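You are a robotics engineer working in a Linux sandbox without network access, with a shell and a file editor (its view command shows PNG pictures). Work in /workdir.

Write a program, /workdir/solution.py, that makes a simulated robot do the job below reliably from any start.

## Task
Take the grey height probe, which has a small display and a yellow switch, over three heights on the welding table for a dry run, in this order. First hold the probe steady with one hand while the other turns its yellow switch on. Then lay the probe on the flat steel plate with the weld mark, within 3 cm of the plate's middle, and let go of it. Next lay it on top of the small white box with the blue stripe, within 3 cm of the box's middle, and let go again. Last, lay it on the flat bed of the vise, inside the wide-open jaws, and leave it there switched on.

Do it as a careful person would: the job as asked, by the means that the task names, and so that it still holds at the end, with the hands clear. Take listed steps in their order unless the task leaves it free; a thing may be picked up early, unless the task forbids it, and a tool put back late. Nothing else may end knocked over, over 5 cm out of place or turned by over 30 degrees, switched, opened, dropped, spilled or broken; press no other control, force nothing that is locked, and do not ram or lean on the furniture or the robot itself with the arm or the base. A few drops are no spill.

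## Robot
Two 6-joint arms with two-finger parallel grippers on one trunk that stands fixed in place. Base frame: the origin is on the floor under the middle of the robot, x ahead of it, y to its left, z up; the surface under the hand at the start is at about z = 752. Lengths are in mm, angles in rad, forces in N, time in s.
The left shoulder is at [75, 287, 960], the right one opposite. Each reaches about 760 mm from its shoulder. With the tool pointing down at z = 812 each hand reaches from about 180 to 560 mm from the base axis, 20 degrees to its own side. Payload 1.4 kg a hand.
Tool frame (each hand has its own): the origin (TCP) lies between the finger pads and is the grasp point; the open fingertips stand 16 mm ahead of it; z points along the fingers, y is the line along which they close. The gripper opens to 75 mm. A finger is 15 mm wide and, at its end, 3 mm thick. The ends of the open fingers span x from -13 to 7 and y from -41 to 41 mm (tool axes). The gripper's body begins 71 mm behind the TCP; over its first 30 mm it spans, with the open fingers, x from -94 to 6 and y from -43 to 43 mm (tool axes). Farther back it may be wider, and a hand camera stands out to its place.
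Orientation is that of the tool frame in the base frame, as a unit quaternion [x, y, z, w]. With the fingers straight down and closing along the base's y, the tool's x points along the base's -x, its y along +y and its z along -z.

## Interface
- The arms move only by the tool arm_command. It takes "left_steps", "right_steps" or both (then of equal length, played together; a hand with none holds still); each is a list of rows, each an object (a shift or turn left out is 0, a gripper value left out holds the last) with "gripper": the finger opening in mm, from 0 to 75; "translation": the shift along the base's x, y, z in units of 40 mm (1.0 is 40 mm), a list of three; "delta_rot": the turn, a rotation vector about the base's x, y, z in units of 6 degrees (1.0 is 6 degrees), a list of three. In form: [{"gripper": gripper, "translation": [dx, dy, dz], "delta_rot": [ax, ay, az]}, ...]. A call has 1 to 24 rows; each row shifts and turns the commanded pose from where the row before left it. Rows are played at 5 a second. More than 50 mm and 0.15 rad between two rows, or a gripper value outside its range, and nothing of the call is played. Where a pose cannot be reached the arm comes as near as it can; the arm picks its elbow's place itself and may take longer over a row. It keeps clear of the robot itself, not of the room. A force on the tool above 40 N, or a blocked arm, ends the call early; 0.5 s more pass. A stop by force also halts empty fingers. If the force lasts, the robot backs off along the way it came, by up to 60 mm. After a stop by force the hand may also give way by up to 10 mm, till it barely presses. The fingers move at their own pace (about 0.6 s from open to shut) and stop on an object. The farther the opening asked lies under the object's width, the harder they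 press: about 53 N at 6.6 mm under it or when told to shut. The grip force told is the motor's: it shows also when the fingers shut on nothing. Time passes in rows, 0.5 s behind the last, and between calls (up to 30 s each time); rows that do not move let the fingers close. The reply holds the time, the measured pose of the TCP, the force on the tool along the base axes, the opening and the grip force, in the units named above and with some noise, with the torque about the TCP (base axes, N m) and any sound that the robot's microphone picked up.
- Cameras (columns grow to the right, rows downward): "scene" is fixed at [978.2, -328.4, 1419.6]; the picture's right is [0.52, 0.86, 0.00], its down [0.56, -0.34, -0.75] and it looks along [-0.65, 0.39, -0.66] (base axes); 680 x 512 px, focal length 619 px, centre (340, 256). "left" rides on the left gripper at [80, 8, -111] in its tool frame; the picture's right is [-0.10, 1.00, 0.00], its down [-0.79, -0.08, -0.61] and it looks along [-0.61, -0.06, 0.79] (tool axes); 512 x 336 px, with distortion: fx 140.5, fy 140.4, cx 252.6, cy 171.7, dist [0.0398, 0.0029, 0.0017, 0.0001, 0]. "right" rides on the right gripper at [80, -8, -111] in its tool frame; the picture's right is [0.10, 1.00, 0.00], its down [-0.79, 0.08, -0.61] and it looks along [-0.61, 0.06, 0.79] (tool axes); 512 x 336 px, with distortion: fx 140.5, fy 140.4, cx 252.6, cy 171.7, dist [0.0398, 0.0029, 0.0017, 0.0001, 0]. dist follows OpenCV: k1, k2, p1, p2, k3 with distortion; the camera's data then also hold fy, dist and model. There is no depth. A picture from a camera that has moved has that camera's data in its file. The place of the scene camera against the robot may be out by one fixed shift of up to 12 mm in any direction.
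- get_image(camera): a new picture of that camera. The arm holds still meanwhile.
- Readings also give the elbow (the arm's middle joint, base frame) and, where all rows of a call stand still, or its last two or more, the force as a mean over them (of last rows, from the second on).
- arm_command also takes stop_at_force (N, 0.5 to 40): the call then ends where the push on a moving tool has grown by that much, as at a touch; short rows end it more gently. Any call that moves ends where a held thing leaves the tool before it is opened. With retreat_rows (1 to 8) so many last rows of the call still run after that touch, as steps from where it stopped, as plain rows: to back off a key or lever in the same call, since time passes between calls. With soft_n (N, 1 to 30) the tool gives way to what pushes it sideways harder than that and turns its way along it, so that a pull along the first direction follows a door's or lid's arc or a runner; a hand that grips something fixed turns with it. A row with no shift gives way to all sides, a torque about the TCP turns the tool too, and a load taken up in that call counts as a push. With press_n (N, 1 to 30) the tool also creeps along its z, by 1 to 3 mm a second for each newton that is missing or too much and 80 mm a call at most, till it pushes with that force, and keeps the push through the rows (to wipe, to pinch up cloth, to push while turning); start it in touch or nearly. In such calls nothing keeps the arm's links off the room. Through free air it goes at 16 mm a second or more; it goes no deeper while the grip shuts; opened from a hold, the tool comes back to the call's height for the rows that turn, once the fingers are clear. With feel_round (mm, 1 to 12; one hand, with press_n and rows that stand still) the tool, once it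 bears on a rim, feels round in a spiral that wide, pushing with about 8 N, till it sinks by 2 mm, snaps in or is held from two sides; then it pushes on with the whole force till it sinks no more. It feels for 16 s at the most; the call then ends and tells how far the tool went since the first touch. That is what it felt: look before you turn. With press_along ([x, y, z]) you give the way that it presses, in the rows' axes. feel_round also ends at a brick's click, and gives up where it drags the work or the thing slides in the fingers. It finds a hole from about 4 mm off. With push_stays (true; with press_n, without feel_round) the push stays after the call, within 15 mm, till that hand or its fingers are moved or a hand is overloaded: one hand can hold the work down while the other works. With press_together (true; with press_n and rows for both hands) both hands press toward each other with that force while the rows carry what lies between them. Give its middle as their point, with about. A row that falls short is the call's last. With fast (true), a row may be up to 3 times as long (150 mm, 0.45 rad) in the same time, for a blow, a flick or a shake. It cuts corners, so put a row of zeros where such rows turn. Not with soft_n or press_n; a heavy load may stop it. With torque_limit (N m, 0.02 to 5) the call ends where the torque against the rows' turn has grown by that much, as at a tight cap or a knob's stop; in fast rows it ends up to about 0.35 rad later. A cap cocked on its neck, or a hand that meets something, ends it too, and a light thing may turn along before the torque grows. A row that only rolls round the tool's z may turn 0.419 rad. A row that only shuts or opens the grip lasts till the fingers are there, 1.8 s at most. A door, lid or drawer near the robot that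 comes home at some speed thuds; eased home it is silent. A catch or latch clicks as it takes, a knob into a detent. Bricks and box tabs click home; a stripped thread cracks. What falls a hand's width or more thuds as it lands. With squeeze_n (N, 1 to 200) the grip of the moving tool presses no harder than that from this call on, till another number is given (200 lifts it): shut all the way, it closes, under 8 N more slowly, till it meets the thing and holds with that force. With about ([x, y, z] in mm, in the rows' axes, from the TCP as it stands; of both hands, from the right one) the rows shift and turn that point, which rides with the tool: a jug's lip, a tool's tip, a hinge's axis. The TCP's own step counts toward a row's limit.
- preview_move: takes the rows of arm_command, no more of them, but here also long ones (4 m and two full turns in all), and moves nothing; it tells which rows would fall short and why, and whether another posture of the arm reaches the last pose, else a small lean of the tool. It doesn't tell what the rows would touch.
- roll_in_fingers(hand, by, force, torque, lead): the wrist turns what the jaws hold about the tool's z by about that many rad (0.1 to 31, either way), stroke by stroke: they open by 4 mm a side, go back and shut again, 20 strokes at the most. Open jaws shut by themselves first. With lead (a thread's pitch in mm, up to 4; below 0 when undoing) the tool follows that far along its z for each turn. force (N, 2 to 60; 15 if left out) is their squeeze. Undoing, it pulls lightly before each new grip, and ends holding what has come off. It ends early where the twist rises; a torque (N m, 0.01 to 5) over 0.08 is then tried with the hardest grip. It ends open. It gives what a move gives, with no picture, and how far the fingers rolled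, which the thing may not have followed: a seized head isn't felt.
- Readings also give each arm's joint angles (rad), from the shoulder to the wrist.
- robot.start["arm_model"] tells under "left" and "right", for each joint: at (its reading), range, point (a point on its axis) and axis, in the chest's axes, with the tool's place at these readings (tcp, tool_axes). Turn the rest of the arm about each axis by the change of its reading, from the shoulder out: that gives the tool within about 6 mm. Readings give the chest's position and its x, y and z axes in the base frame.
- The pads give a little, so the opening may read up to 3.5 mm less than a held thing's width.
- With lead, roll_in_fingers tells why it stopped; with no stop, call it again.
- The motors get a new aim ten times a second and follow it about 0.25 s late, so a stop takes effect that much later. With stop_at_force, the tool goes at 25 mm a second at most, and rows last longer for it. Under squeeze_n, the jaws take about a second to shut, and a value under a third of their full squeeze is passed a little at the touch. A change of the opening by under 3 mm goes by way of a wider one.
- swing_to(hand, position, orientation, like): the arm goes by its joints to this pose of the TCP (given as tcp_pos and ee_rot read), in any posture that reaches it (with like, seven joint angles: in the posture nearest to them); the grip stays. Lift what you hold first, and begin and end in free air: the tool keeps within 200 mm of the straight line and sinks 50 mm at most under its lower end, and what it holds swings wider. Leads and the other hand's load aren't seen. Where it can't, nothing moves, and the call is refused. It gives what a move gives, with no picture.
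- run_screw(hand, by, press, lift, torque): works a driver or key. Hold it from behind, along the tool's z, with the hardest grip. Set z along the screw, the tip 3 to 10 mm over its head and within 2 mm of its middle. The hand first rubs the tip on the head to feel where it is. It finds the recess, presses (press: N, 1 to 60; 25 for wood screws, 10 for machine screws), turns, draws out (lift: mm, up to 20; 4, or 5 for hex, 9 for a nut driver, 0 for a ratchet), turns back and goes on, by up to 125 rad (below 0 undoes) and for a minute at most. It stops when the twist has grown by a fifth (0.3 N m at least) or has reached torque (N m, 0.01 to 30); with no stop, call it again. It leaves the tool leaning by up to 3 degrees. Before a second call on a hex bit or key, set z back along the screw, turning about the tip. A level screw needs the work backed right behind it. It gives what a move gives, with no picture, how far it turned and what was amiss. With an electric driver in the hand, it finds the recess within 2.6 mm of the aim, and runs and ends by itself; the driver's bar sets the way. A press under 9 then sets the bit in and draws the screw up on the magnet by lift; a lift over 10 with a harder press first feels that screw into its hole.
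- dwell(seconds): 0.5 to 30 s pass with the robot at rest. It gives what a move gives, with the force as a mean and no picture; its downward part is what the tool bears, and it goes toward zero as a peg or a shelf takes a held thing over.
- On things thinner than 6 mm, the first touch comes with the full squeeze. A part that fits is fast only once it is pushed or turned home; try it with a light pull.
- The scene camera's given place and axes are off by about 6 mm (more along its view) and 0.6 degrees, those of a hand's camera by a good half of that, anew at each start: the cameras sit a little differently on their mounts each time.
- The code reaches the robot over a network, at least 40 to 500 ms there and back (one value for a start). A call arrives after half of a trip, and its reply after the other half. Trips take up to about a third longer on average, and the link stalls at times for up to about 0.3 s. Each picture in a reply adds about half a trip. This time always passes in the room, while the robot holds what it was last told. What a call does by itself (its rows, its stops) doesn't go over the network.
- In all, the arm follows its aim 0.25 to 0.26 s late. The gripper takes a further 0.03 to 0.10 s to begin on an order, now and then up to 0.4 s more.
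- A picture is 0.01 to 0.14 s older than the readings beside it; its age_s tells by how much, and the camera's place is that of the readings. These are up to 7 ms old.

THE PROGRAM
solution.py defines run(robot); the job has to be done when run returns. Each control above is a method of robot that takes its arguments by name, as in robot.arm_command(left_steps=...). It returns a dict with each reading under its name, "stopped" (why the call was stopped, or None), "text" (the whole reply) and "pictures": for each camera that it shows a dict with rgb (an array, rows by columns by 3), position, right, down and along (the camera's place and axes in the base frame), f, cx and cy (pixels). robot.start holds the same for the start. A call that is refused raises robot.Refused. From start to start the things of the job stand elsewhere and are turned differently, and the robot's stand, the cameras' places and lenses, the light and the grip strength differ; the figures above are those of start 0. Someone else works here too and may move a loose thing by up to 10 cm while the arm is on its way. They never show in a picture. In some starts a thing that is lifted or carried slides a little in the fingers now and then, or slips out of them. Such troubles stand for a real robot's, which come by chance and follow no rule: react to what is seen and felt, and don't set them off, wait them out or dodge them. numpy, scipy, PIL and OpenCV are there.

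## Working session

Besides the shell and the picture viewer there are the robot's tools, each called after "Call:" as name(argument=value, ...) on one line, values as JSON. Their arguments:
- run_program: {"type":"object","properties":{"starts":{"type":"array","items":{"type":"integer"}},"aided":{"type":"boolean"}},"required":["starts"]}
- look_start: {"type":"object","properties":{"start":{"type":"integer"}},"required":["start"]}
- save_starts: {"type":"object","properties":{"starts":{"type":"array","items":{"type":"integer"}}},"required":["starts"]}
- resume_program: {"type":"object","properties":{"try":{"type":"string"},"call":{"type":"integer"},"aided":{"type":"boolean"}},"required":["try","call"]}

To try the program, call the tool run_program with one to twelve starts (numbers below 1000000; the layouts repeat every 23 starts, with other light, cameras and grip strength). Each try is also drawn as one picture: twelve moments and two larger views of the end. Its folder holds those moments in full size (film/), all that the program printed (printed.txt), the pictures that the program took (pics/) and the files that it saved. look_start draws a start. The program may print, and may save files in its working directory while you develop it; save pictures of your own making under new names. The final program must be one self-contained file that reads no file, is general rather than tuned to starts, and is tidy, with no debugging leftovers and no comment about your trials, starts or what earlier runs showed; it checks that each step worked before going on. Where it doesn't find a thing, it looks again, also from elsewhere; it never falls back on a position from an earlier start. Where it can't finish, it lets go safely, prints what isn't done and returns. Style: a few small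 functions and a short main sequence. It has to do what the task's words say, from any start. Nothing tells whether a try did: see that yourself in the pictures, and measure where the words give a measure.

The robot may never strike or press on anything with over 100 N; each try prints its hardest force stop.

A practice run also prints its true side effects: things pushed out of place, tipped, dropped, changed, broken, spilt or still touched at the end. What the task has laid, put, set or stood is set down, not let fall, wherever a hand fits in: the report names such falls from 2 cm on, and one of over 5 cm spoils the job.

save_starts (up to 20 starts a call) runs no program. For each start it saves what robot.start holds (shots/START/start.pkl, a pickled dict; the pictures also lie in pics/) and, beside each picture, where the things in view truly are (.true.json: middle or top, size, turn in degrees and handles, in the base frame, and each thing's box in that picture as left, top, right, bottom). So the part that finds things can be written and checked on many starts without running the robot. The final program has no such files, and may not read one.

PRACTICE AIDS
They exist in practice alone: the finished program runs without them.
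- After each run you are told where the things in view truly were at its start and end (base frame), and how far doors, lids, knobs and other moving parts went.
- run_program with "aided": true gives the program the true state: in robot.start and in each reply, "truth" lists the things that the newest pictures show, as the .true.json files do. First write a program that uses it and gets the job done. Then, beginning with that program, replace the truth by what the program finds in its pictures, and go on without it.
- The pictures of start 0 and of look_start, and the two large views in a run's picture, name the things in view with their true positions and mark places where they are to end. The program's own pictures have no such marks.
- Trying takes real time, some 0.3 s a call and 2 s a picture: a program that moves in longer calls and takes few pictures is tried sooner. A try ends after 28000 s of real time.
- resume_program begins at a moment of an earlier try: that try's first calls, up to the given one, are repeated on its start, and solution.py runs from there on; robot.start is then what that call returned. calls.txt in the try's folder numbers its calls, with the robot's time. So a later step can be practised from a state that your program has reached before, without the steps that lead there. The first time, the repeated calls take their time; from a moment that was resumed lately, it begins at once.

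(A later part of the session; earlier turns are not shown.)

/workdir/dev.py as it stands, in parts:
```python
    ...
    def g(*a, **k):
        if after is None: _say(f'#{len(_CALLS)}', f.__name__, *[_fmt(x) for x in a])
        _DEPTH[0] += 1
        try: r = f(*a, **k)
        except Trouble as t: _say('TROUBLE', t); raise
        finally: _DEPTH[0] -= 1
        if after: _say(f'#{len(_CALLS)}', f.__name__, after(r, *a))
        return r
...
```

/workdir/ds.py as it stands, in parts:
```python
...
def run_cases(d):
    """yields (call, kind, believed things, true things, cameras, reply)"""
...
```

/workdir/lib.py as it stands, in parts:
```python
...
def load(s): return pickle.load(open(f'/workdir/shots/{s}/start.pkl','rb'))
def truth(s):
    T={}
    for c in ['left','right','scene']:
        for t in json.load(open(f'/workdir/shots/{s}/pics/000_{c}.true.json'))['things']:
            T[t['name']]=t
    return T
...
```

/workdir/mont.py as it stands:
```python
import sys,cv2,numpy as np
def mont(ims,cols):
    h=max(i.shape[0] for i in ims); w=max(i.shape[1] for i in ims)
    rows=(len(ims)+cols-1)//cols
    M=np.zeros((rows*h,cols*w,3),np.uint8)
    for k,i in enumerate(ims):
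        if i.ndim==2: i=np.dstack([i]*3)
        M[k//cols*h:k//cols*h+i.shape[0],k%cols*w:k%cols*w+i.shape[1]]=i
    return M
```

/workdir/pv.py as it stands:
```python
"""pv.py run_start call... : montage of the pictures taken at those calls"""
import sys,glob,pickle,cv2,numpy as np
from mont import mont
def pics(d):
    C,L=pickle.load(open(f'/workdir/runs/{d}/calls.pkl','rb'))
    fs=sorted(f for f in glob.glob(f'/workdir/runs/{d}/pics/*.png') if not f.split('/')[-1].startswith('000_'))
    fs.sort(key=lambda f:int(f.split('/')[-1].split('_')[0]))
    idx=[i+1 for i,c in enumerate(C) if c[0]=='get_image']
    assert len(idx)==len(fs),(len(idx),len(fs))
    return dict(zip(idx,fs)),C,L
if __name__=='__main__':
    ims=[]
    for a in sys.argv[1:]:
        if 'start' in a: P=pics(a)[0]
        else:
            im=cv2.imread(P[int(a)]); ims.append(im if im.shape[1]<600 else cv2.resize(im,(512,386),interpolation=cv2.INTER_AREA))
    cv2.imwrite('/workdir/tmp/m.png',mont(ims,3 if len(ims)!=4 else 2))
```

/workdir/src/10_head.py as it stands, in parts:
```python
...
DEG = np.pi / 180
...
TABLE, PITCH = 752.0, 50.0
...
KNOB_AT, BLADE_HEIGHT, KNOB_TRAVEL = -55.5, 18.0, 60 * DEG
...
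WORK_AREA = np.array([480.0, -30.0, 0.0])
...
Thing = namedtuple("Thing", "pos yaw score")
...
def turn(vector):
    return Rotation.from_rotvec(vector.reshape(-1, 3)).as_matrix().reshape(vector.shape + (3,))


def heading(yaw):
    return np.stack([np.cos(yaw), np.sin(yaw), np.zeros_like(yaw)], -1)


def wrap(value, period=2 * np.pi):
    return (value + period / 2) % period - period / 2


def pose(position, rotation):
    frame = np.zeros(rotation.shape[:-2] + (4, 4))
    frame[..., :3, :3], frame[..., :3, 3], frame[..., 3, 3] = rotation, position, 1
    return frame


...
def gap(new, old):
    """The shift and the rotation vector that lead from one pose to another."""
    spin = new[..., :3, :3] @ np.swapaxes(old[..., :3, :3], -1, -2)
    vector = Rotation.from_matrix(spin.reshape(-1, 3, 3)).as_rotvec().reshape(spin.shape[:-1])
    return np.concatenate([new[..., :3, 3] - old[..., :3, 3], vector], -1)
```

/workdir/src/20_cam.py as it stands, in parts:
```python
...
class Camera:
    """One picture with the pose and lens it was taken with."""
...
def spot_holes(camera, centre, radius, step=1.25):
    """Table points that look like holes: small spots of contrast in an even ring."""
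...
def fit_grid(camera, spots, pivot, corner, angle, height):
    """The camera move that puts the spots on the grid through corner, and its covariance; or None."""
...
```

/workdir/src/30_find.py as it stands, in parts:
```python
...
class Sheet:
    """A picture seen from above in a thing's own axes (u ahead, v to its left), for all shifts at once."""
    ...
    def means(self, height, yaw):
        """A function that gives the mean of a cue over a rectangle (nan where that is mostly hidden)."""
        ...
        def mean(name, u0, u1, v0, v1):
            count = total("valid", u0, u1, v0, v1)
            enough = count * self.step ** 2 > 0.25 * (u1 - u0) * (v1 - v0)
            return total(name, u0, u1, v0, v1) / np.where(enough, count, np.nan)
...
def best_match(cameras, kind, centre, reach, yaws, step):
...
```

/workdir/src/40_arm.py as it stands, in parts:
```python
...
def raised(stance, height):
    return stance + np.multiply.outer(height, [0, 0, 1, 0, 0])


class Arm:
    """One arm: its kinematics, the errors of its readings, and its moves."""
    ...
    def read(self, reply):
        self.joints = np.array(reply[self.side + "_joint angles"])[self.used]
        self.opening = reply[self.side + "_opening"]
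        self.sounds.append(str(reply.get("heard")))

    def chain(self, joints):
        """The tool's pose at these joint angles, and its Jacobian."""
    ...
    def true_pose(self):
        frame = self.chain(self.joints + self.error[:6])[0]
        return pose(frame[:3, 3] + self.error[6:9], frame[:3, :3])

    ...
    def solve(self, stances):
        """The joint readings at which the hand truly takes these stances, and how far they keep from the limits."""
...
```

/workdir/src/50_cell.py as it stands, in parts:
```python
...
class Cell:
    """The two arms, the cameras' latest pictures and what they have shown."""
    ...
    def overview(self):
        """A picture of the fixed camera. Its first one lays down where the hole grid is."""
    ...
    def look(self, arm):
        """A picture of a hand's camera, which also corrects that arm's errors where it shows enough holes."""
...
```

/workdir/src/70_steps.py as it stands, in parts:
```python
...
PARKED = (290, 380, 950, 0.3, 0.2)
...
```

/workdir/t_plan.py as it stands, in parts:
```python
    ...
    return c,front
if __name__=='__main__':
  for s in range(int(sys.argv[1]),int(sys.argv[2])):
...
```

View /workdir/tmp/m.png

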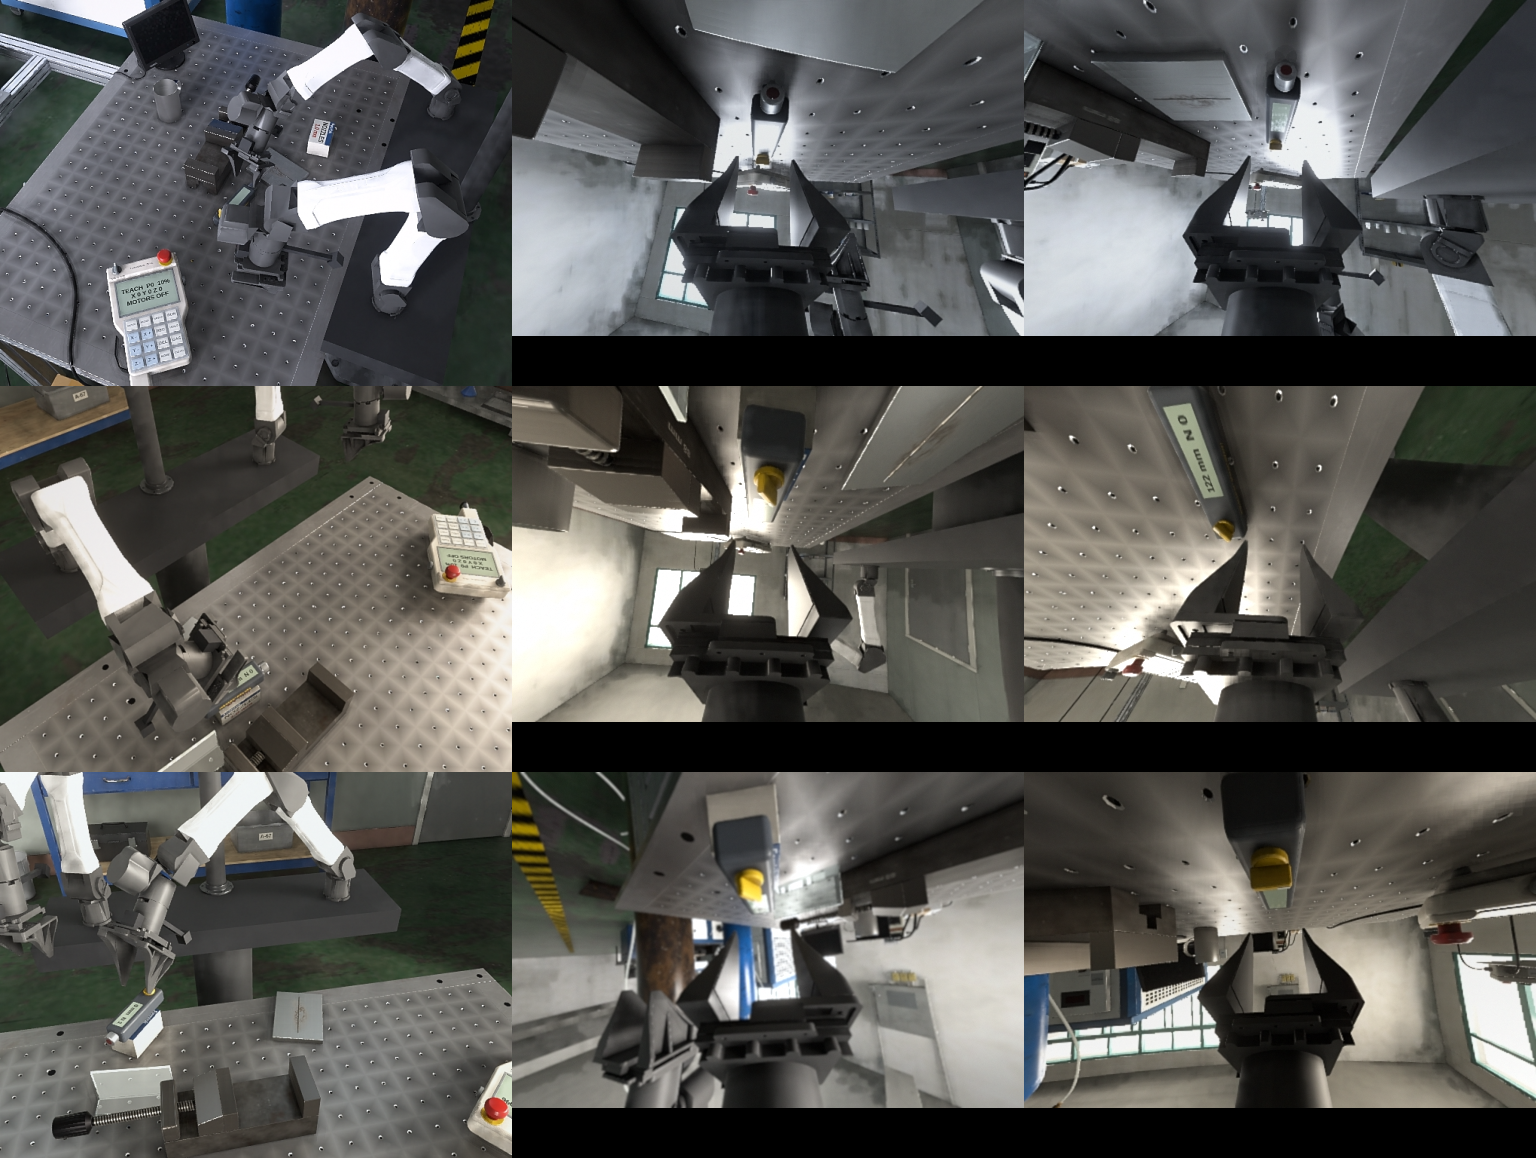

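```bash
cd /workdir; export OMP_NUM_THREADS=1; cat > tmp/q.py <<'EOF'
exec(open('ds.py').read())
np.set_printoptions(precision=0)
out=[]
for d in sorted(glob.glob('runs/01[235]_start*')):
  d=d[5:]; last=None
  for call,kind,bel,T,cs,r in run_cases(d):
    if kind=='probe' and len(cs)==2 and last is not None: out.append((d,call,tuple(last),tuple(T['probe']),[dict(c.__dict__) for c in cs],'probe' in bel and bel['probe'].score))
    if 'probe' in bel: last=bel['probe']
pickle.dump(out,open('tmp/hover.pkl','wb')); print(len(out))
for d in sorted(glob.glob('runs/01[235]_start*')):
    C,_=pickle.load(open(d+'/calls.pkl','rb')); last={}; lr=None
    for i,(n,k,r) in enumerate(C):
        for t in r.get('truth') or []:
            if t['name'] in('laser height probe','weld test plate','nozzle box'):
                p=np.r_[t['centre'],t['yaw']]; q=last.get(t['name'])
                if q is not None and np.abs(p-q)[:2].max()>12 and lr and not any(36<x[h+'_opening']<43 for x in (lr,r if 'left_opening' in r else lr) for h in('left','right')):
                    h='left' if 'left_steps' in k else 'right'
                    print(d[5:],i+1,n,t['name'].split()[-1],q,p-q,h,'tcp before',np.array(lr[h+'_tcp_pos'])-q[:3],'after',np.array(r.get(h+'_tcp_pos',0))-q[:3],len(k.get(h+'_steps',[])))
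                last[t['name']]=p
        if 'left_opening' in r: lr=r
EOF
python3 - < tmp/q.py
```

```text
288
012_start2 55 arm_command probe [ 383.  167.  767. -105.] [ 17. -84.   0.   4.] right tcp before [ -48. -248.  116.] after [-12. -49.  75.] 18
013_start15 52 arm_command probe [406. 242. 767. -90.] [-38.  79.   0.  -5.] right tcp before [ -2. -89.  68.] after [  2. -54.  70.] 7
015_start27 52 arm_command probe [465. 167. 767. -88.] [-9. 59.  0. -1.] right tcp before [  3. -44.  99.] after [ -8. -36.  78.] 2
015_start27 53 arm_command probe [456. 226. 767. -89.] [-4. 25.  0.  0.] right tcp before [  2. -95.  78.] after [  6. -95.  78.] 1
015_start34 113 arm_command probe [367. -12. 767. -90.] [ 75. -55.   0.  11.] right tcp before [ -74. -367.  188.] after [ -4. -71.  74.] 24
015_start40 89 arm_command plate [ 348. -195.  758.  -34.] [-15. -80.   0.   1.] right tcp before [ 66. 111.  63.] after [ 22. -65. 125.] 24
```

```bash
cd /workdir; export OMP_NUM_THREADS=1; cat > tmp/q.py <<'EOF'
exec(open('ds.py').read())
out=pickle.load(open('tmp/hover.pkl','rb')); rng=np.random.default_rng(0)
def cam(c):
    o=Camera.__new__(Camera); o.__dict__.update(c); return o
def knob(c,p):
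    top=Sheet(c,p.pos,4,70,1.0).means(9,p.yaw)
    return np.nan_to_num(top('yellow',KNOB_AT-8,KNOB_AT+8,-7,7)-np.fmax(top('yellow',KNOB_AT-8,KNOB_AT+8,15,20),top('yellow',KNOB_AT-8,KNOB_AT+8,-20,-15))).max()
pos=[];neg=[]
for d,call,last,true,cs,sc in out:
    last,true=Thing(*last),Thing(*true); cs=[cam(c) for c in cs]
    k=[knob(c,true) for c in cs]; pos.append(k)
    b=best_match(cs,'probe',true.pos,4,true.yaw+np.array([-3,0,3])*DEG,1.)
    if b.score<0.7 or max(k)<0.5: print(d,call,f'{b.score:.2f}',[f"{best_match([c],'probe',true.pos,4,true.yaw+np.array([-3,0,3])*DEG,1.).score:.2f}" for c in cs],np.array(k))
    for _ in range(3):
        t=Thing(true.pos+rng.uniform(30,100)*heading(np.array(rng.uniform(0,7))),true.yaw+rng.normal(0,.1),0)
        neg.append((max(knob(c,t) for c in cs),best_match(cs,'probe',t.pos,4,t.yaw+np.array([-3,0,3])*DEG,1.).score))
print(np.percentile(np.max(pos,1),[0,1,5,50]),np.percentile(neg,[50,90,95,99,100],axis=0).T)
EOF
python3 - < tmp/q.py; grep -n -A9 '#48 take_hold' runs/015_start26/trace.txt | cut -c1-200
```

```text
012_start14 58 0.96 ['0.80', '0.55'] [0.46 0.42]
012_start14 69 0.98 ['0.73', '0.71'] [0.44 0.19]
012_start2 131 0.69 ['0.19', '0.69'] [0.79 0.11]
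013_start1 47 0.46 ['0.33', '0.35'] [0.04 1.22]
013_start8 138 0.92 ['0.82', '0.42'] [0.47 0.27]
013_start8 221 0.91 ['0.82', '0.39'] [0.49 0.23]
013_start8 387 0.92 ['0.82', '0.41'] [0.49 0.25]
015_start26 56 0.71 ['0.71', '0.12'] [0.35 0.17]
015_start26 256 0.60 ['0.55', '0.36'] [0.01 1.22]
015_start28 206 0.70 ['0.24', '0.67'] [0.01 0.84]
015_start31 55 0.54 ['0.49', '0.31'] [0.25 0.27]
015_start31 115 0.42 ['0.30', '0.34'] [0.23 0.4 ]
015_start31 171 0.41 ['0.08', '0.41'] [-0.    0.19]
015_start31 223 0.38 ['0.02', '0.38'] [0.   0.27]
015_start31 278 0.47 ['0.00', '0.47'] [-0.    0.98]
015_start31 334 0.47 ['0.00', '0.47'] [-0.    0.42]
015_start33 53 0.46 ['0.14', '0.45'] [-0.01  1.28]
015_start33 85 0.69 ['0.31', '0.66'] [0.84 0.06]
015_start33 231 0.62 ['0.61', '0.59'] [0.75 0.69]
015_start33 246 0.65 ['0.58', '0.47'] [0.74 0.67]
015_start33 311 0.63 ['0.60', '0.37'] [0.78 0.53]
015_start33 346 0.64 ['0.57', '0.37'] [0.68 0.47]
015_start34 13 0.52 ['0.52', '0.25'] [0.23 1.09]
015_start34 214 0.41 ['0.13', '0.40'] [0.01 0.81]
015_start34 229 0.61 ['0.40', '0.48'] [0.46 0.9 ]
015_start34 246 0.34 ['0.04', '0.34'] [0.   0.61]
015_start34 261 0.66 ['0.45', '0.52'] [0.94 0.9 ]
015_start34 298 0.70 ['0.11', '0.69'] [0.03 0.96]
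015_start36 43 0.66 ['0.56', '0.40'] [0.48 1.27]
015_start36 170 0.65 ['0.52', '0.44'] [0.2  1.11]
015_start39 67 0.68 ['0.43', '0.65'] [0.68 0.38]
[0.19 0.34 0.54 0.96] [[0.   0.05 0.08 0.2  0.58]
 [0.03 0.1  0.13 0.2  0.26]]
34:  #48 take_hold  right [180.  40.  46.]
35-    #49 grip right (56.0,) -> 56.1
36-    #49 travel  right [465.8  -4.8 774.   75.   40. ] 60
37-      #49 route [ 290.  -380.   950.   -17.2   11.5][447.7 -72.4 834.   75.   40. ][465.8  -4.8 834.   75.   40. ]
38-    #56 locate probe (35,) True [478.4  40.  782. ] -105d s=0.72 TRUE [477.8  38.8 767. ] -105.0 tilt 0 sw 0.0
39-    #64 glide right [466.4  -4.4 774.   75.   40. ] False miss [-10.4 -14.1 -27.9] [-4.4  3.1 -1.3]
40-    TROUBLE the fingers did not get round the probe
41-  TROUBLE the fingers did not get round the probe
42-#64 clear_hands 
43-  #64 let_go right 56.0
```

```bash
cd /workdir; grep -n 'learn right' runs/015_start26/trace.txt | head -4 | cut -c1-150; python3 - <<'EOF'
import pickle,numpy as np
from lib import load
np.set_printoptions(precision=0,suppress=True,linewidth=200)
C,_=pickle.load(open('runs/015_start26/calls.pkl','rb'))
for i in range(50,65):
    n,k,r=C[i]; t=[t for t in r.get('truth') or [] if 'laser' in t['name']]
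    print(i+1,n,k.get('camera',''),r.get('right_tcp_pos'),r.get('right_force'),t and (t[0]['centre'],t[0]['yaw'],t[0]['tilt']))
P=np.array([load(s)['pictures']['scene']['position'] for s in range(70)]); print(P[np.argsort(P[:,1])][::4].T)
EOF
python3 pv.py 015_start26 52 53 55 6
```

```text
5:  #6 learn right True [-16.5  -5.    0.5] [-0.6  2.1 -0.8] mount [ 0.4  0.  -0.6]
50:  #79 learn right True [ 0.5 -1.4  0.4] [0.1 0.2 0.2] mount [ 0.4 -0.  -0.6]
83:    #127 learn right True [  2.9 -15.1  -9.9] [-0.9  0.3  0.6] mount [ 5.3  2.8 -5.4]
146:        #212 learn right True [-0.9  2.1  1. ] [ 0.  -0.8  0.3] mount [ 6.7  2.2 -6. ]
51 arm_command  [481.4, -1.0, 838.4] [-6.2, -2.9, 0.3] ([484.0, 41.0, 767.0], -105.0, 0)
52 get_image scene None None ([484.0, 41.0, 767.0], -105.0, 0)
53 get_image right None None ([484.0, 41.0, 767.0], -105.0, 0)
54 dwell  [481.5, -0.8, 838.6] [-3.7, -2.4, -0.2] ([484.0, 41.0, 767.0], -105.0, 0)
55 get_image right None None ([484.0, 41.0, 767.0], -105.0, 0)
56 dwell  [481.6, -0.7, 838.6] [-3.8, -2.1, 0.9] ([484.0, 41.0, 767.0], -105.0, 0)
57 arm_command  [482.2, 1.3, 824.4] [4.3, 1.3, -0.1] ([484.0, 41.0, 767.0], -105.0, 0)
58 arm_command  [479.3, 0.8, 809.8] [-5.1, -2.4, 1.4] ([484.0, 41.0, 767.0], -105.0, 0)
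59 arm_command  [482.9, 5.3, 805.5] [1.9, 0.0, 4.2] ([488.0, 44.0, 767.0], -105.0, 0)
60 arm_command  [485.1, 7.6, 804.5] [-0.3, -2.0, 8.4] ([490.0, 47.0, 767.0], -105.0, 0)
61 arm_command  [491.4, 14.7, 803.3] [-1.5, -2.1, 14.2] ([497.0, 55.0, 767.0], -104.0, 0)
62 arm_command  [491.0, 14.9, 803.1] [-1.5, -2.4, 13.3] ([497.0, 55.0, 767.0], -104.0, 0)
63 arm_command  [490.9, 15.0, 803.0] [0.9, -1.4, 14.0] ([497.0, 55.0, 767.0], -104.0, 0)
64 arm_command  [490.7, 15.2, 803.2] [0.4, -0.7, 14.2] ([497.0, 55.0, 767.0], -104.0, 0)
65 arm_command  [490.7, 15.3, 803.2] [0.5, -0.8, 14.2] ([497.0, 55.0, 767.0], -104.0, 0)
[[ 646.  787. 1113.  978. 1078. 1042. 1066. 1029. 1092. 1345. 1150. 1114. 1101.  733.  969.  607.  451.   80.]
 [-526. -433. -381. -328. -313. -211. -175. -105.  -70.  -52.   -9.  108.  151.  259.  410.  534.  631.  759.]
 [1650. 1522. 1374. 1420. 1427. 1454. 1464. 1391. 1399. 1570. 1859. 1490. 1476. 1603. 1458. 1417. 1597. 1931.]]
```

View /workdir/tmp/m.png

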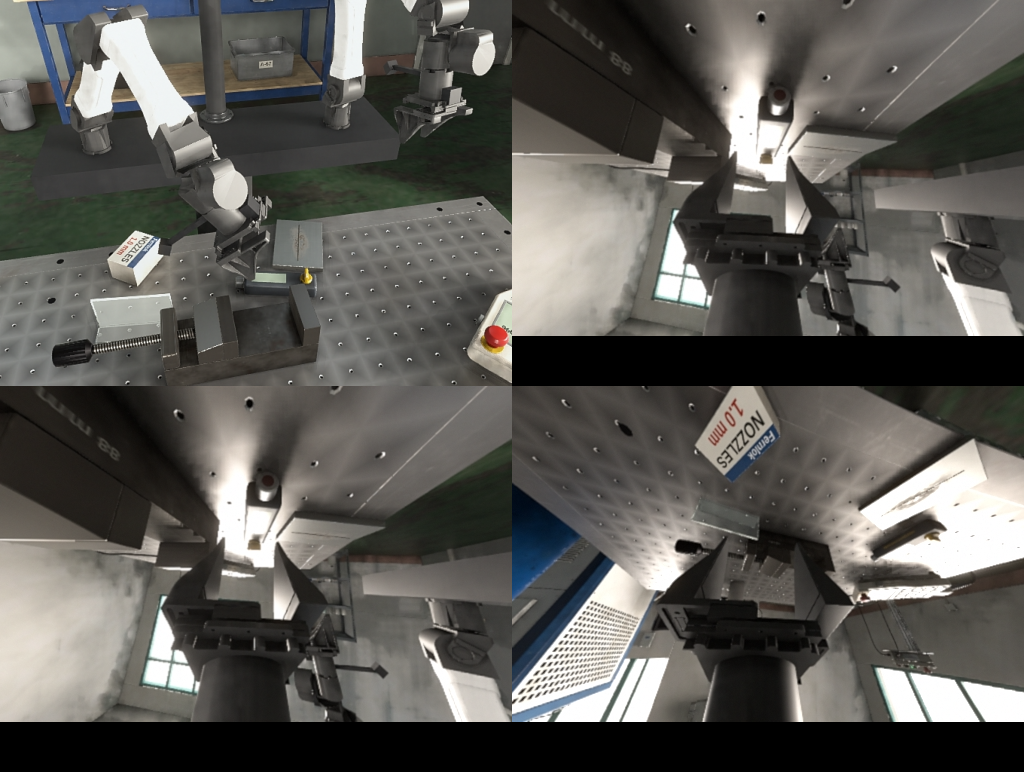

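```bash
cd /workdir; export OMP_NUM_THREADS=1; cat > tmp/q.py <<'EOF'
"""collect (joints, registered camera pose, read camera pose, cov) for each hand picture"""
exec(open('ds.py').read())
import json
from pv import pics
from multiprocessing import Pool
def one(d):
    P,C,L=pics(d); st=load(int(d.split('start')[1])) if int(d.split('start')[1])<100 else None
    class R: start=st
    pic=lambda f:dict(rgb=cv2.imread(f)[...,::-1],**json.load(open(f[:-3]+'json')))
    class RB:
        start=st
        def get_image(s,camera): return {'pictures':{camera:pic(P[s.i])}}
        def dwell(s,seconds): raise StopIteration
    r=RB(); cell=Cell(r); r.i=1; cell.overview(); out=[]; dirs={h:np.zeros(6) for h in('left','right')}
    for i,(n,k,rep) in enumerate(C,1):
        h='left' if 'left_steps' in k else 'right' if 'right_steps' in k else k.get('camera')
        if n=='arm_command':
            a=getattr(cell,h); old=a.joints; a.read(rep); dj=a.joints-old; dirs[h]=np.where(np.abs(dj)>0.01,np.sign(dj),dirs[h])
        if n=='dwell':
            for a in cell.arms: a.read(rep)
        if n=='get_image' and h!='scene':
            a=getattr(cell,h); r.i=i; rec={}; L0=a.learn; e0=a.error.copy(); tip=a.true_pose()
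            def learn(m,c): rec.update(m=m,c=c,ok=L0(m,c)); return rec['ok']
            a.learn=learn
            try: cam=cell.look(a)
            except StopIteration: cam=None
            del a.learn
            raw=Camera(pic(P[i]))
            out.append(dict(d=d,i=i,h=h,q=a.joints,op=a.opening,dirs=dirs[h],raw=(raw.pos,raw.axes),cam=cam and (cam.pos,cam.axes),tip=tip,corner=cell.corner,**rec))
    return out
with Pool(2) as p: D=sum(p.map(one,[d[5:] for d in sorted(glob.glob('runs/01[235]_start*'))]),[])
pickle.dump(D,open('tmp/reg.pkl','wb'))
import collections
by=collections.defaultdict(list)
for x in D: by[x['d'],x['h']].append(x)
for k,v in by.items():
    if k[0].startswith('015'): print(k[0][9:],k[1][0],' '.join('x' if 'm' not in x else f"{np.linalg.norm(x['m'][:3]):.0f}"+('' if x['ok'] else '!') for x in v))
EOF
cp tmp/q.py regdata.py; time python3 regdata.py
```

```text
26 l 10 6 x x 4 1 6 3 2 4 2 3 3 3 x x 0
26 r 17 x x 2 18 2 2 1 2 4 12 x 4
27 l 6 5 6 1 2 1 1 1 1 2 1 x x x 3
27 r 9 8 2 4 2 2 1 2 1 2
28 l 6 3 9 1 3 3 3 5 1
28 r 6 9 3 3 5 5 3 1
29 l 23 6 12 2 10 3 5 2 2 2 1 1
29 r 21 11 4 2 6 2 2 2 1 1 1 1 2 1
31 l 4 6 5 2 2 2 3 1 2 1 3 2 3 2 2 1 2 1 3 1 2 0 1 2
31 r 8 9 1 4 1 1 1 2 1 2 1 2
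32 l 10 8 6 1 1 1 1 4 2 2 3 2
32 r 8 6 8 4 2
33 l 7 6 x x x x 1 1 2 4 x x 3 1 2 2 1 x x
33 r 8 2 3 5 7 2 1 4 1 2 4 5 1
34 l 19 10 3 2 15 1 3 1 2 1 1 0
34 r 8 1 2 4 2 1 2 1 4 x x 1 6 3 1 2 x 1 1 0 3 2
35 l 16 3 3 1 2 1 1 3 2 4 3 3
35 r 20 10 5 3 5
36 l 8 3 4 2 3 1 3 5 2 3 4 3
36 r 14 9 8 6 1
39 l 9 4 12 1 5 1 2 3 2 3
39 r 14 9 7 4 1 3 4 2
40 l 22 7 6 2 3 1
40 r 9 8 3 2 2 0 3 2 2 2 2
real	1m3.593s
user	2m1.183s
sys	0m2.111s
```

```bash
cd /workdir; export OMP_NUM_THREADS=1; cat > tmp/q.py <<'EOF'
exec(open('ds.py').read())
from scipy.optimize import minimize
import collections
D=[x for x in pickle.load(open('tmp/reg.pkl','rb')) if x.get('ok')]
class R: start=load(0)
A={h:Arm(R,h) for h in('left','right')}
by=collections.defaultdict(list)
for x in D:
    a=A[x['h']]; F,J=a.chain(x['q']); true=pose(*x['cam']); true[:2,3]-=wrap(x['corner']-[23,20],50)*0
    T=true@np.linalg.inv(pose(*x['raw']))@F; y=gap(T,F)
    # linearise about the mid pose
    by[x['d'],x['h']].append(dict(x,F=F,J=J,y=y))
G=[]
for k,v in by.items():
    a=A[k[1]]; e=np.linalg.lstsq(np.vstack([x['J']*np.repeat([1,200],3)[:,None] for x in v]),np.concatenate([x['y']*np.repeat([1,200],3) for x in v]),rcond=None)[0]
    rows=[]
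    for x in v:
        F,J=a.chain(x['q']+e); T=pose(*x['cam'])@np.linalg.inv(pose(*x['raw']))@x['F']; y=gap(T,F)+J@e
        wrist=F[:3,3]-F[:3,2]*130-F[:3,0]*44; Jw=J[2]+np.cross(J[3:].T,wrist-F[:3,3])[:,2]
        f=dict(off=J,base=np.eye(6,3),mount=np.eye(6,3)@F[:3,:3],mrot=np.eye(6,3,-3)@F[:3,:3],sag=J*Jw/300,back=J*x['dirs'],gear=J*(x['q']-[0,.6,1.4,.8,1.57,0]),
               brot=np.vstack([np.cross(np.eye(3),F[:3,3]-a.base).T,np.eye(3)]),load=J*J[2]/300*(36<x['op']<43),sgn=J*np.tanh(Jw/20))
        rows.append((y,f,x['c']))
    G.append(rows)
pickle.dump(G,open('tmp/G.pkl','wb'))
def fit(names,shared=()):
    sizes=[G[0][0][1][n].shape[1] for n in names]; ns=sum(G[0][0][1][n].shape[1] for n in shared)
    data=[(np.concatenate([r[0] for r in g]),np.vstack([np.hstack([r[1][n] for n in names]) for r in g]),np.vstack([np.hstack([r[1][n] for n in shared]+[np.zeros((6,0))]) for r in g]),__import__('scipy.linalg').linalg.block_diag(*[r[2] for r in g]),__import__('scipy.linalg').linalg.block_diag(*[r[1]['off'] for r in g])) for g in G]
    s0=np.concatenate([np.full(k,3. if n in('base','mount') else .02 if n=='off' else .006) for n,k in zip(names,sizes)]); w=np.tile(np.repeat([1,200],3),60)
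    def nll(p,out=False):
        sd=s0*np.exp(p[:-9]); n=np.exp(p[-9:]); tot=0; H=np.eye(ns)*1e-6; b=np.zeros(ns); Ks=[]
        for y,X,S,C,JJ in data:
            m=len(y)//6; K=(X*sd**2)@X.T+n[0]**2*C+np.diag(np.tile(np.repeat([.5*n[1],.003*n[2]],3),m)**2)+(JJ*np.tile(.002*n[3:],m)**2)@JJ.T
            Lc=np.linalg.cholesky(K); z=__import__('scipy.linalg').linalg.solve_triangular(Lc,np.c_[y,S],lower=True); Ks.append((Lc,z)); H+=z[:,1:].T@z[:,1:]; b+=z[:,1:].T@z[:,0]
        th=np.linalg.solve(H,b) if ns else np.zeros(0); inn=[]
        for Lc,z in Ks:
            r=z[:,0]-z[:,1:]@th; tot+=.5*r@r+np.log(np.diag(Lc)).sum()
            inn.append([np.linalg.norm((Lc[i:i+6,i:i+6]@r[i:i+6])[:3]) for i in range(0,len(r),6)])
        if out: return sd,n,th,inn
        return tot+.05*p@p
    r=minimize(nll,np.zeros(len(s0)+9),method='L-BFGS-B',options=dict(maxiter=25)); sd,n,th,inn=nll(r.x,True)
    np.set_printoptions(precision=3)
    print(names,shared,f'nll {r.fun:.0f}','2nd',np.percentile([i[1] for i in inn],[50,90]).round(1),'3-4',np.percentile(sum((i[2:4] for i in inn),[]),[50,90]).round(1),'later',np.percentile(sum((i[4:] for i in inn),[]),[50,90,99]).round(1)); print('   sd',sd,'noise',n.round(1),'shared',th,flush=True)
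if __name__=='__main__':
    from multiprocessing import Pool
    B=['off','base','mount']
    with Pool(2) as p: p.starmap(fit,[(B,),(B,['sag','back','load','sgn']),(B+['mrot','brot'],['sag']),(B+['gear'],['sag'])],1)
EOF
cp tmp/q.py armfit.py; time timeout 560 python3 armfit.py
```

```text
['off', 'base', 'mount'] () nll -6006 2nd [3.4 9.1] 3-4 [2.7 7.3] later [1.7 3.9 7.7]
   sd [ 0.008  0.004  0.007  0.048  0.022  0.042 12.137  5.574  3.631  3.866  2.39   4.141] noise [1.3 0.1 1.  1.1 1.6 0.1 0.9 1.9 0.2] shared []
['off', 'base', 'mount'] ['sag', 'back', 'load', 'sgn'] nll -6380 2nd [3.5 6.9] 3-4 [2.4 6.6] later [1.6 3.5 7. ]
   sd [ 0.007  0.002  0.006  0.046  0.022  0.042 12.023  5.428  2.904  3.803  2.463  4.257] noise [1.3 0.2 0.9 0.8 1.4 0.1 0.3 1.7 0.2] shared [ 0.    -0.009  0.    -0.027  0.247  2.149 -0.002 -0.001 -0.    -0.    -0.001  0.001  0.    -0.     0.001 -0.007 -0.005  0.611  0.     0.015 -0.009 -0.    -0.025  0.23 ]
['off', 'base', 'mount', 'mrot', 'brot'] ['sag'] nll -7386 2nd [4.2 8.6] 3-4 [2.3 7.1] later [1.3 2.4 6.3]
   sd [ 0.006  0.005  0.008  0.048  0.023  0.041 11.875  5.313  4.347  3.683  2.277  4.384  0.005  0.004  0.008  0.003  0.019  0.005] noise [1.5 0.1 0.2 1.1 0.3 0.  0.  0.2 0.2] shared [ 0.    -0.007 -0.002 -0.021 -0.071 -3.99 ]
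['off', 'base', 'mount', 'gear'] ['sag'] nll -6302 2nd [3.1 8.6] 3-4 [2.4 7.1] later [1.5 3.8 7.2]
   sd [ 0.007  0.003  0.008  0.047  0.021  0.042 11.977  5.546  2.896  3.94   2.415  4.28   0.005  0.009  0.003  0.004  0.006  0.001] noise [1.2 0.1 1.  1.  1.3 0.1 0.1 1.4 0.2] shared [ 0.     0.001 -0.006 -0.03  -0.058  2.597]
real	0m12.468s
user	0m23.522s
sys	0m0.120s
```

```bash
cd /workdir; export OMP_NUM_THREADS=1; python3 - <<'EOF'
s=open('armfit.py').read()
s=s[:s.index("    with Pool(2)")]+"""    M=B+['mrot']
    with Pool(2) as p: p.starmap(fit,[(M,),(M+['brot'],),(M,['brot']),(M,['off','base','mount','brot','mrot']),(M+['brot'],['off','base','mount','brot','mrot']),(M+['brot','sag'],['off','base','mount','brot','sag','back'])],1)
"""
s=s.replace("maxiter=25","maxiter=60").replace("sag=J*Jw/300","sag=J*Jw/300*[0,1,1,1,0,0]+J*J[2]/300*[0,0,0,0,1,1]")
open('armfit.py','w').write(s)
EOF
time timeout 560 python3 armfit.py
```

```text
['off', 'base', 'mount', 'mrot'] () nll -6230 2nd [3.4 9. ] 3-4 [2.8 7.4] later [1.7 4.  7.5]
   sd [ 0.008  0.003  0.007  0.047  0.021  0.039 11.973  5.347  4.089  3.791  2.412  4.199  0.006  0.005  0.016] noise [1.3 0.1 0.4 1.2 1.6 0.1 0.4 1.8 1.3] shared []
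['off', 'base', 'mount', 'mrot', 'brot'] () nll -6913 2nd [4.1 8.9] 3-4 [2.2 6.6] later [1.4 2.9 5.8]
   sd [ 0.007  0.02   0.006  0.047  0.023  0.038 11.736  5.355  4.098  3.791  2.134  4.052  0.005  0.005  0.017  0.003  0.019  0.005] noise [1.5 0.1 0.4 1.1 0.5 0.  0.4 0.1 0.1] shared []
['off', 'base', 'mount', 'mrot'] ['brot'] nll -6881 2nd [3.9 7.6] 3-4 [1.9 6. ] later [1.4 2.9 5.2]
   sd [ 0.008  0.02   0.007  0.047  0.022  0.037 11.819  5.459  4.291  3.713  2.186  4.124  0.005  0.005  0.018] noise [1.5 0.1 0.5 1.1 0.6 0.1 0.2 0.1 0.1] shared [ 0.001 -0.019  0.001]
['off', 'base', 'mount', 'mrot'] ['off', 'base', 'mount', 'brot', 'mrot'] nll -6975 2nd [3.  7.1] 3-4 [1.9 5.2] later [1.4 2.8 5.3]
   sd [ 0.007  0.004  0.006  0.046  0.021  0.038 11.982  5.237  2.894  3.549  2.178  4.139  0.005  0.004  0.017] noise [1.5 0.1 0.6 1.1 0.7 0.1 0.1 0.1 0.1] shared [-0.003  0.02  -0.     0.011 -0.006 -0.006  0.36   1.58  -3.335 -0.91   0.279 -0.884  0.001 -0.019  0.001 -0.001  0.002 -0.001]
['off', 'base', 'mount', 'mrot', 'brot'] ['off', 'base', 'mount', 'brot', 'mrot'] nll -7052 2nd [3.  6.9] 3-4 [1.9 5.3] later [1.4 2.7 5.1]
   sd [ 0.006  0.003  0.006  0.046  0.022  0.038 11.855  5.168  2.916  3.597  2.134  4.087  0.005  0.004  0.016  0.003  0.004  0.004] noise [1.5 0.  0.5 1.1 0.5 0.  0.2 0.1 0.1] shared [-0.003  0.02  -0.001  0.01  -0.006 -0.006  0.309  1.541 -3.128 -0.857  0.289 -0.947  0.001 -0.019  0.001 -0.001  0.002 -0.001]
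['off', 'base', 'mount', 'mrot', 'brot', 'sag'] ['off', 'base', 'mount', 'brot', 'sag', 'back'] nll -7713 2nd [3.3 6.7] 3-4 [1.7 4.9] later [1.1 2.3 6. ]
   sd [ 0.006  0.001  0.007  0.046  0.022  0.037 11.933  5.083  2.723  3.535  2.171  4.22   0.005  0.004  0.018  0.003  0.004  0.004  0.006  0.001  0.001  0.005  0.005  0.006] noise [1.5 0.1 0.2 0.8 0.3 0.  0.  0.3 0.1] shared [-0.002  0.006  0.001  0.009 -0.006 -0.005  1.07   1.315 -2.299 -0.848  0.281  1.016  0.001 -0.019  0.001  0.    -0.006 -0.004 -0.019 -0.014  0.08  -0.002 -0.001 -0.    -0.    -0.    -0.   ]
real	0m48.909s
user	1m29.215s
sys	0m0.106s
```

```bash
cd /workdir; export OMP_NUM_THREADS=1; cat > tmp/q.py <<'EOF'
exec(open('ds.py').read())
G=pickle.load(open('tmp/G.pkl','rb')); C=np.median([g[0][2] for g in G],0); C=G[3][0][2]; print(np.sqrt(np.diag(C))*[1,1,1,1e3,1e3,1e3])
class R: start=load(0)
a=Arm(R,'left')
def feats(s):
    q,room=a.solve(np.array(s,float)); assert room>0.05,(s,room); F,J=a.chain(q)
    H=np.c_[J,np.eye(6,3),np.eye(6,3)@F[:3,:3],np.eye(6,3,-3)@F[:3,:3],np.vstack([np.cross(np.eye(3),F[:3,3]-a.base).T,np.eye(3)])]
    T=H.copy(); T[:,9:15]=0; return H,T,J
P0=np.diag([.007,.02,.006,.047,.023,.04,12,5.4,4,3.8,2.2,4.1,.005,.005,.006,.003,.019,.005])**2
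W=[(450,0,774,-1.3,.7),(620,100,774,0,.87),(420,260,805,-.3,.73),(330,50,786,-.5,0),(600,0,824,0,.87),(400,200,774,1,0)]
def go(views,hover):
    out=[]
    for w in W:
        P=P0
        for v in views+[raised(np.array(w),60)]*hover:
            H,_,J=feats(v); S=H@P@H.T+2.25*C+np.diag([.5]*3+[.0015]*3)**2+J@np.diag([.002,.001,0,.001,.001,.001])**2@J.T; P=P-P@H.T@np.linalg.solve(S,H@P)
        T=feats(w)[1]; out.append(np.sqrt(np.trace((T@P@T.T)[:3,:3])))
    return np.array(out)
V0=(410,160,945,-.2,.4); X=(420,130,930,-1.4,.7); Y=(420,230,930,.8,.1); Z=(540,140,930,0,.85); U=(330,200,930,-1.2,-.2); Pk=PARKED
np.set_printoptions(precision=1)
for n in('V0','V0,Pk','V0,X','V0,X,Pk','V0,X,Y','V0,X,Y,Z','V0,X,Y,Z,U'): print(n,go(list(eval(n+',')),0),go(list(eval(n+',')),1))
EOF
python3 - < tmp/q.py
```

```text
[0.43 0.48 0.29 1.26 1.85 0.99]
V0 [6.7 7.5 5.9 6.7 7.4 6.5] [4.2 4.1 4.1 4.8 4.2 4.2]
V0,Pk [4.9 5.4 4.6 4.7 5.4 4.7] [3.5 3.4 3.4 3.7 3.5 3.6]
V0,X [5.2 5.9 4.3 5.1 5.8 4.8] [3.7 2.7 2.9 3.1 2.7 3. ]
V0,X,Pk [3.7 4.1 3.5 3.5 4.1 3.5] [3.4 2.4 2.6 2.5 2.4 2.8]
V0,X,Y [4.  4.3 3.3 3.9 4.4 3.4] [3.2 2.4 2.5 2.8 2.3 2.9]
V0,X,Y,Z [2.6 2.6 2.6 2.5 2.7 2.2] [2.1 2.1 2.1 1.8 2.  1.9]
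V0,X,Y,Z,U [2.2 2.2 2.1 2.  2.2 1.7] [1.7 1.7 1.6 1.6 1.6 1.5]
```

```bash
cd /workdir; export OMP_NUM_THREADS=1; cat > tmp/q.py <<'EOF'
exec(open('ds.py').read())
from multiprocessing import Pool
def one(s):
    st=load(s); c=Camera(st['pictures']['scene']); f=fit_grid(c,spot_holes(c,WORK_AREA,600),c.pos,np.array([23,20.]),2*DEG,24)
    T=truth(s); p0=c.pos.copy(); a0=c.axes.copy()
    # the error of the given camera where it looks at the work area
    ray=(np.r_[WORK_AREA[:2],TABLE]-p0); r2=turn(f[0][3:])@ray; e=p0+f[0][:3]; hit=e-r2/r2[2]*(e[2]-TABLE)
    return np.r_[f[0][:3],f[0][3:]/DEG,hit[:2]-WORK_AREA[:2],f[0][:3]@a0]
with Pool(2) as p: E=np.array(p.map(one,range(100)))
np.set_printoptions(precision=1)
print('mean',E.mean(0)); print('sd',E.std(0)); print('max',np.abs(E).max(0)); print(np.sort(np.abs(E[:,0]))[-12:],np.sort(np.abs(E[:,1]))[-8:]); print(np.corrcoef(E[:,:3].T))
pickle.dump(E,open('tmp/sceneerr.pkl','wb'))
EOF
python3 - < tmp/q.py
```

```text
mean [-2.8  0.7  6.   0.   0.  -0.  -6.5  1.1 -0.2 -5.7 -2.9]
sd [13.6  4.1  5.8  0.3  0.4  0.3 15.8  9.   6.1 10.8  9.2]
max [49.8 10.4 20.2  0.9  1.1  1.  55.7 31.1 39.5 45.9 29.5]
[11.7 13.5 15.1 34.7 37.2 39.9 41.6 46.  46.7 47.1 47.1 49.8] [ 7.7  8.   8.1  8.5  8.9  9.8 10.4 10.4]
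[[ 1.  -0.1 -0.1]
 [-0.1  1.   0. ]
 [-0.1  0.   1. ]]
```

```bash
cd /workdir; export OMP_NUM_THREADS=1; cat > tmp/q.py <<'EOF'
exec(open('ds.py').read())
import collections
np.set_printoptions(precision=0)
G=pickle.load(open('tmp/G.pkl','rb')); D=[x for x in pickle.load(open('tmp/reg.pkl','rb')) if x.get('ok')]
by=collections.defaultdict(list)
for x in D: by[x['d'],x['h']].append(x)
P0=np.diag([.007,.02,.006,.047,.023,.04,12,5.4,4,3.8,2.2,4.1,.005,.005,.006,.003,.019,.005])**2; o=[]
for (k,v),g in zip(by.items(),G):
    H=np.vstack([np.hstack([r[1][n] for n in('off','base','mount','mrot','brot')]) for r in g]); y=np.concatenate([r[0] for r in g])
    N=__import__('scipy.linalg').linalg.block_diag(*[2.25*r[2]+np.diag([.5]*3+[.002]*3)**2 for r in g]); e=P0@H.T@np.linalg.solve(H@P0@H.T+N,y)
    c=wrap(v[0]['corner']-[23,20],50); o.append(np.r_[c,e[6:9]-np.r_[c,0],g[0][0][:3]-np.r_[c,0]])
o=np.array(o); print(o[::2,:5].T); print(o[1::2,2:5].T); print(o.mean(0),o.std(0))
EOF
python3 - < tmp/q.py
```

```text
[[  2.  -0.  -3.  -3.   2.  -0.  -0.  -3.  -7.  -2.  -6.  -0.  -2.  15.  -1.  -8.   1.  -3. -14.  -2.  -0.  -0.]
 [  2.  -1.  -3.   9.   2.  -1.  -0.   9.   2.   1.  -2.  -5.  -3.   7.  -3.  -3.  -6.  -3.   2.  -1.  -1.   3.]
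 [ 19.  -8.  -1.  -6.  18.  -8.  -5.  -6.   6.  12. -16.  -1.  -0.   8.  13. -11.  11.   3.  10.  15.   3.  21.]
 [  2.  -2.   4.   2.   2.  -0.   5.   4.   4.   2.   5.  -6.   1.  -1.   1.   1.  -1.   5.  -2.  -1.   4.   6.]
 [ -5.   4.  -1.  -0.  -2.   1.   1.   1.  -2.  -4.   0.   1.  -2.   0.  -3.   2.   0.  -2.  -1.  -1.  -5.  -2.]]
[[ -6.  15.   2.  -3.  -4.  14.  -2.  -1.  -3. -16.  12.  16.   2.   3. -16.   2.  -2.   3.  24. -14.  16.  -3.]
 [  3.  -1.   3.   1.   2.  -2.   3.   0.   6.   1.  -3.   3.   1.   5.   1.   1.   0.   1.   3.   5.  -1.  -2.]
 [ -6. -10.  -4.  -1.  -0.  -5.   1.  -4.  -1.   1.  -1.  -3.  -4.  -6.   0.  -6.  -6.  -3.  -9.  -4.  -8.  -3.]]
[-2.  0.  3.  1. -2. -1.  3. -2.] [ 5.  4. 10.  3.  3.  4.  5.  4.]
```

```bash
cd /workdir; export OMP_NUM_THREADS=1; python3 - <<'EOF'
s=open('armfit.py').read()
s=s[:s.index("    M=B+")]+"""    with Pool(2) as p: p.starmap(fit,[(['offs','base','mount','mrot','brot'],),(['offw','base','mount','mrot','brot'],),(['offs','base','mount'],),(['offs','base','mount','tip'],),(['offs','base','mount','tip','mrot'],),(['offw','base','mount','tip'],)],1)
"""
s=s.replace("f=dict(off=J,","Js=a.chain(a.start)[1]; Jv=a.chain(a.solve(np.array([400,np.sign(a.base[1])*150,800,0,0.]))[0])[1]; top=np.repeat([1,0],3)[:,None]\n        f=dict(off=J,offs=J-Js*top,offw=J-Jv*top,tip=(np.r_[np.cross([0,1,0],F[:3,3]-a.base),0,1,0]-J[:,1])[:,None],")
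s=s.replace("by=collections","for a in A.values(): a.start=a.joints\nby=collections").replace(".02 if n=='off'",".02 if n[:3] in('off','tip')")
open('armfit.py','w').write(s)
EOF
time timeout 560 python3 armfit.py
```

```text
['offs', 'base', 'mount', 'mrot', 'brot'] () nll -6899 2nd [4.6 9. ] 3-4 [2.1 6.6] later [1.3 3.  6. ]
   sd [0.008 0.02  0.006 0.048 0.023 0.038 5.838 8.802 7.505 3.814 2.104 4.079 0.005 0.005 0.018 0.003 0.019 0.002] noise [1.5 0.  0.4 1.1 0.5 0.1 0.3 0.1 0.1] shared []
['offw', 'base', 'mount', 'mrot', 'brot'] () nll -6896 2nd [4.6 8.3] 3-4 [2.2 6.5] later [1.4 3.1 6.4]
   sd [0.005 0.019 0.006 0.048 0.023 0.038 7.265 6.178 9.159 3.815 2.084 4.075 0.005 0.004 0.019 0.003 0.019 0.007] noise [1.5 0.  0.4 1.1 0.5 0.  0.3 0.1 0.1] shared []
['offs', 'base', 'mount', 'tip'] () nll -6644 2nd [3.3 8.4] 3-4 [2.  6.7] later [1.4 2.8 5.9]
   sd [0.007 0.003 0.006 0.049 0.023 0.042 5.916 9.158 2.2   3.832 2.157 4.128 0.02 ] noise [1.3 0.1 0.8 1.1 0.4 0.  1.3 0.8 0.1] shared []
['offs', 'base', 'mount'] () nll -6019 2nd [3.4 8.5] 3-4 [2.8 7.2] later [1.7 3.9 8.4]
   sd [0.008 0.004 0.007 0.049 0.022 0.042 5.95  9.546 3.378 3.85  2.405 4.113] noise [1.3 0.1 1.  1.1 1.6 0.1 0.9 1.9 0.1] shared []
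['offw', 'base', 'mount', 'tip'] () nll -6665 2nd [3.5 7.5] 3-4 [1.9 6.7] later [1.4 2.8 5.8]
   sd [0.007 0.003 0.006 0.049 0.023 0.042 5.47  6.444 2.075 3.826 2.16  4.157 0.02 ] noise [1.3 0.1 0.8 1.1 0.4 0.  1.3 0.8 0.1] shared []
['offs', 'base', 'mount', 'tip', 'mrot'] () nll -6981 2nd [3.3 8.4] 3-4 [2.  6.8] later [1.3 2.7 5.6]
   sd [0.008 0.004 0.006 0.048 0.022 0.037 5.949 9.028 2.993 3.784 2.106 4.107 0.02  0.005 0.005 0.019] noise [1.5 0.1 0.5 1.1 0.5 0.  0.3 0.1 0.1] shared []
real	0m41.050s
user	1m14.643s
sys	0m0.074s
```

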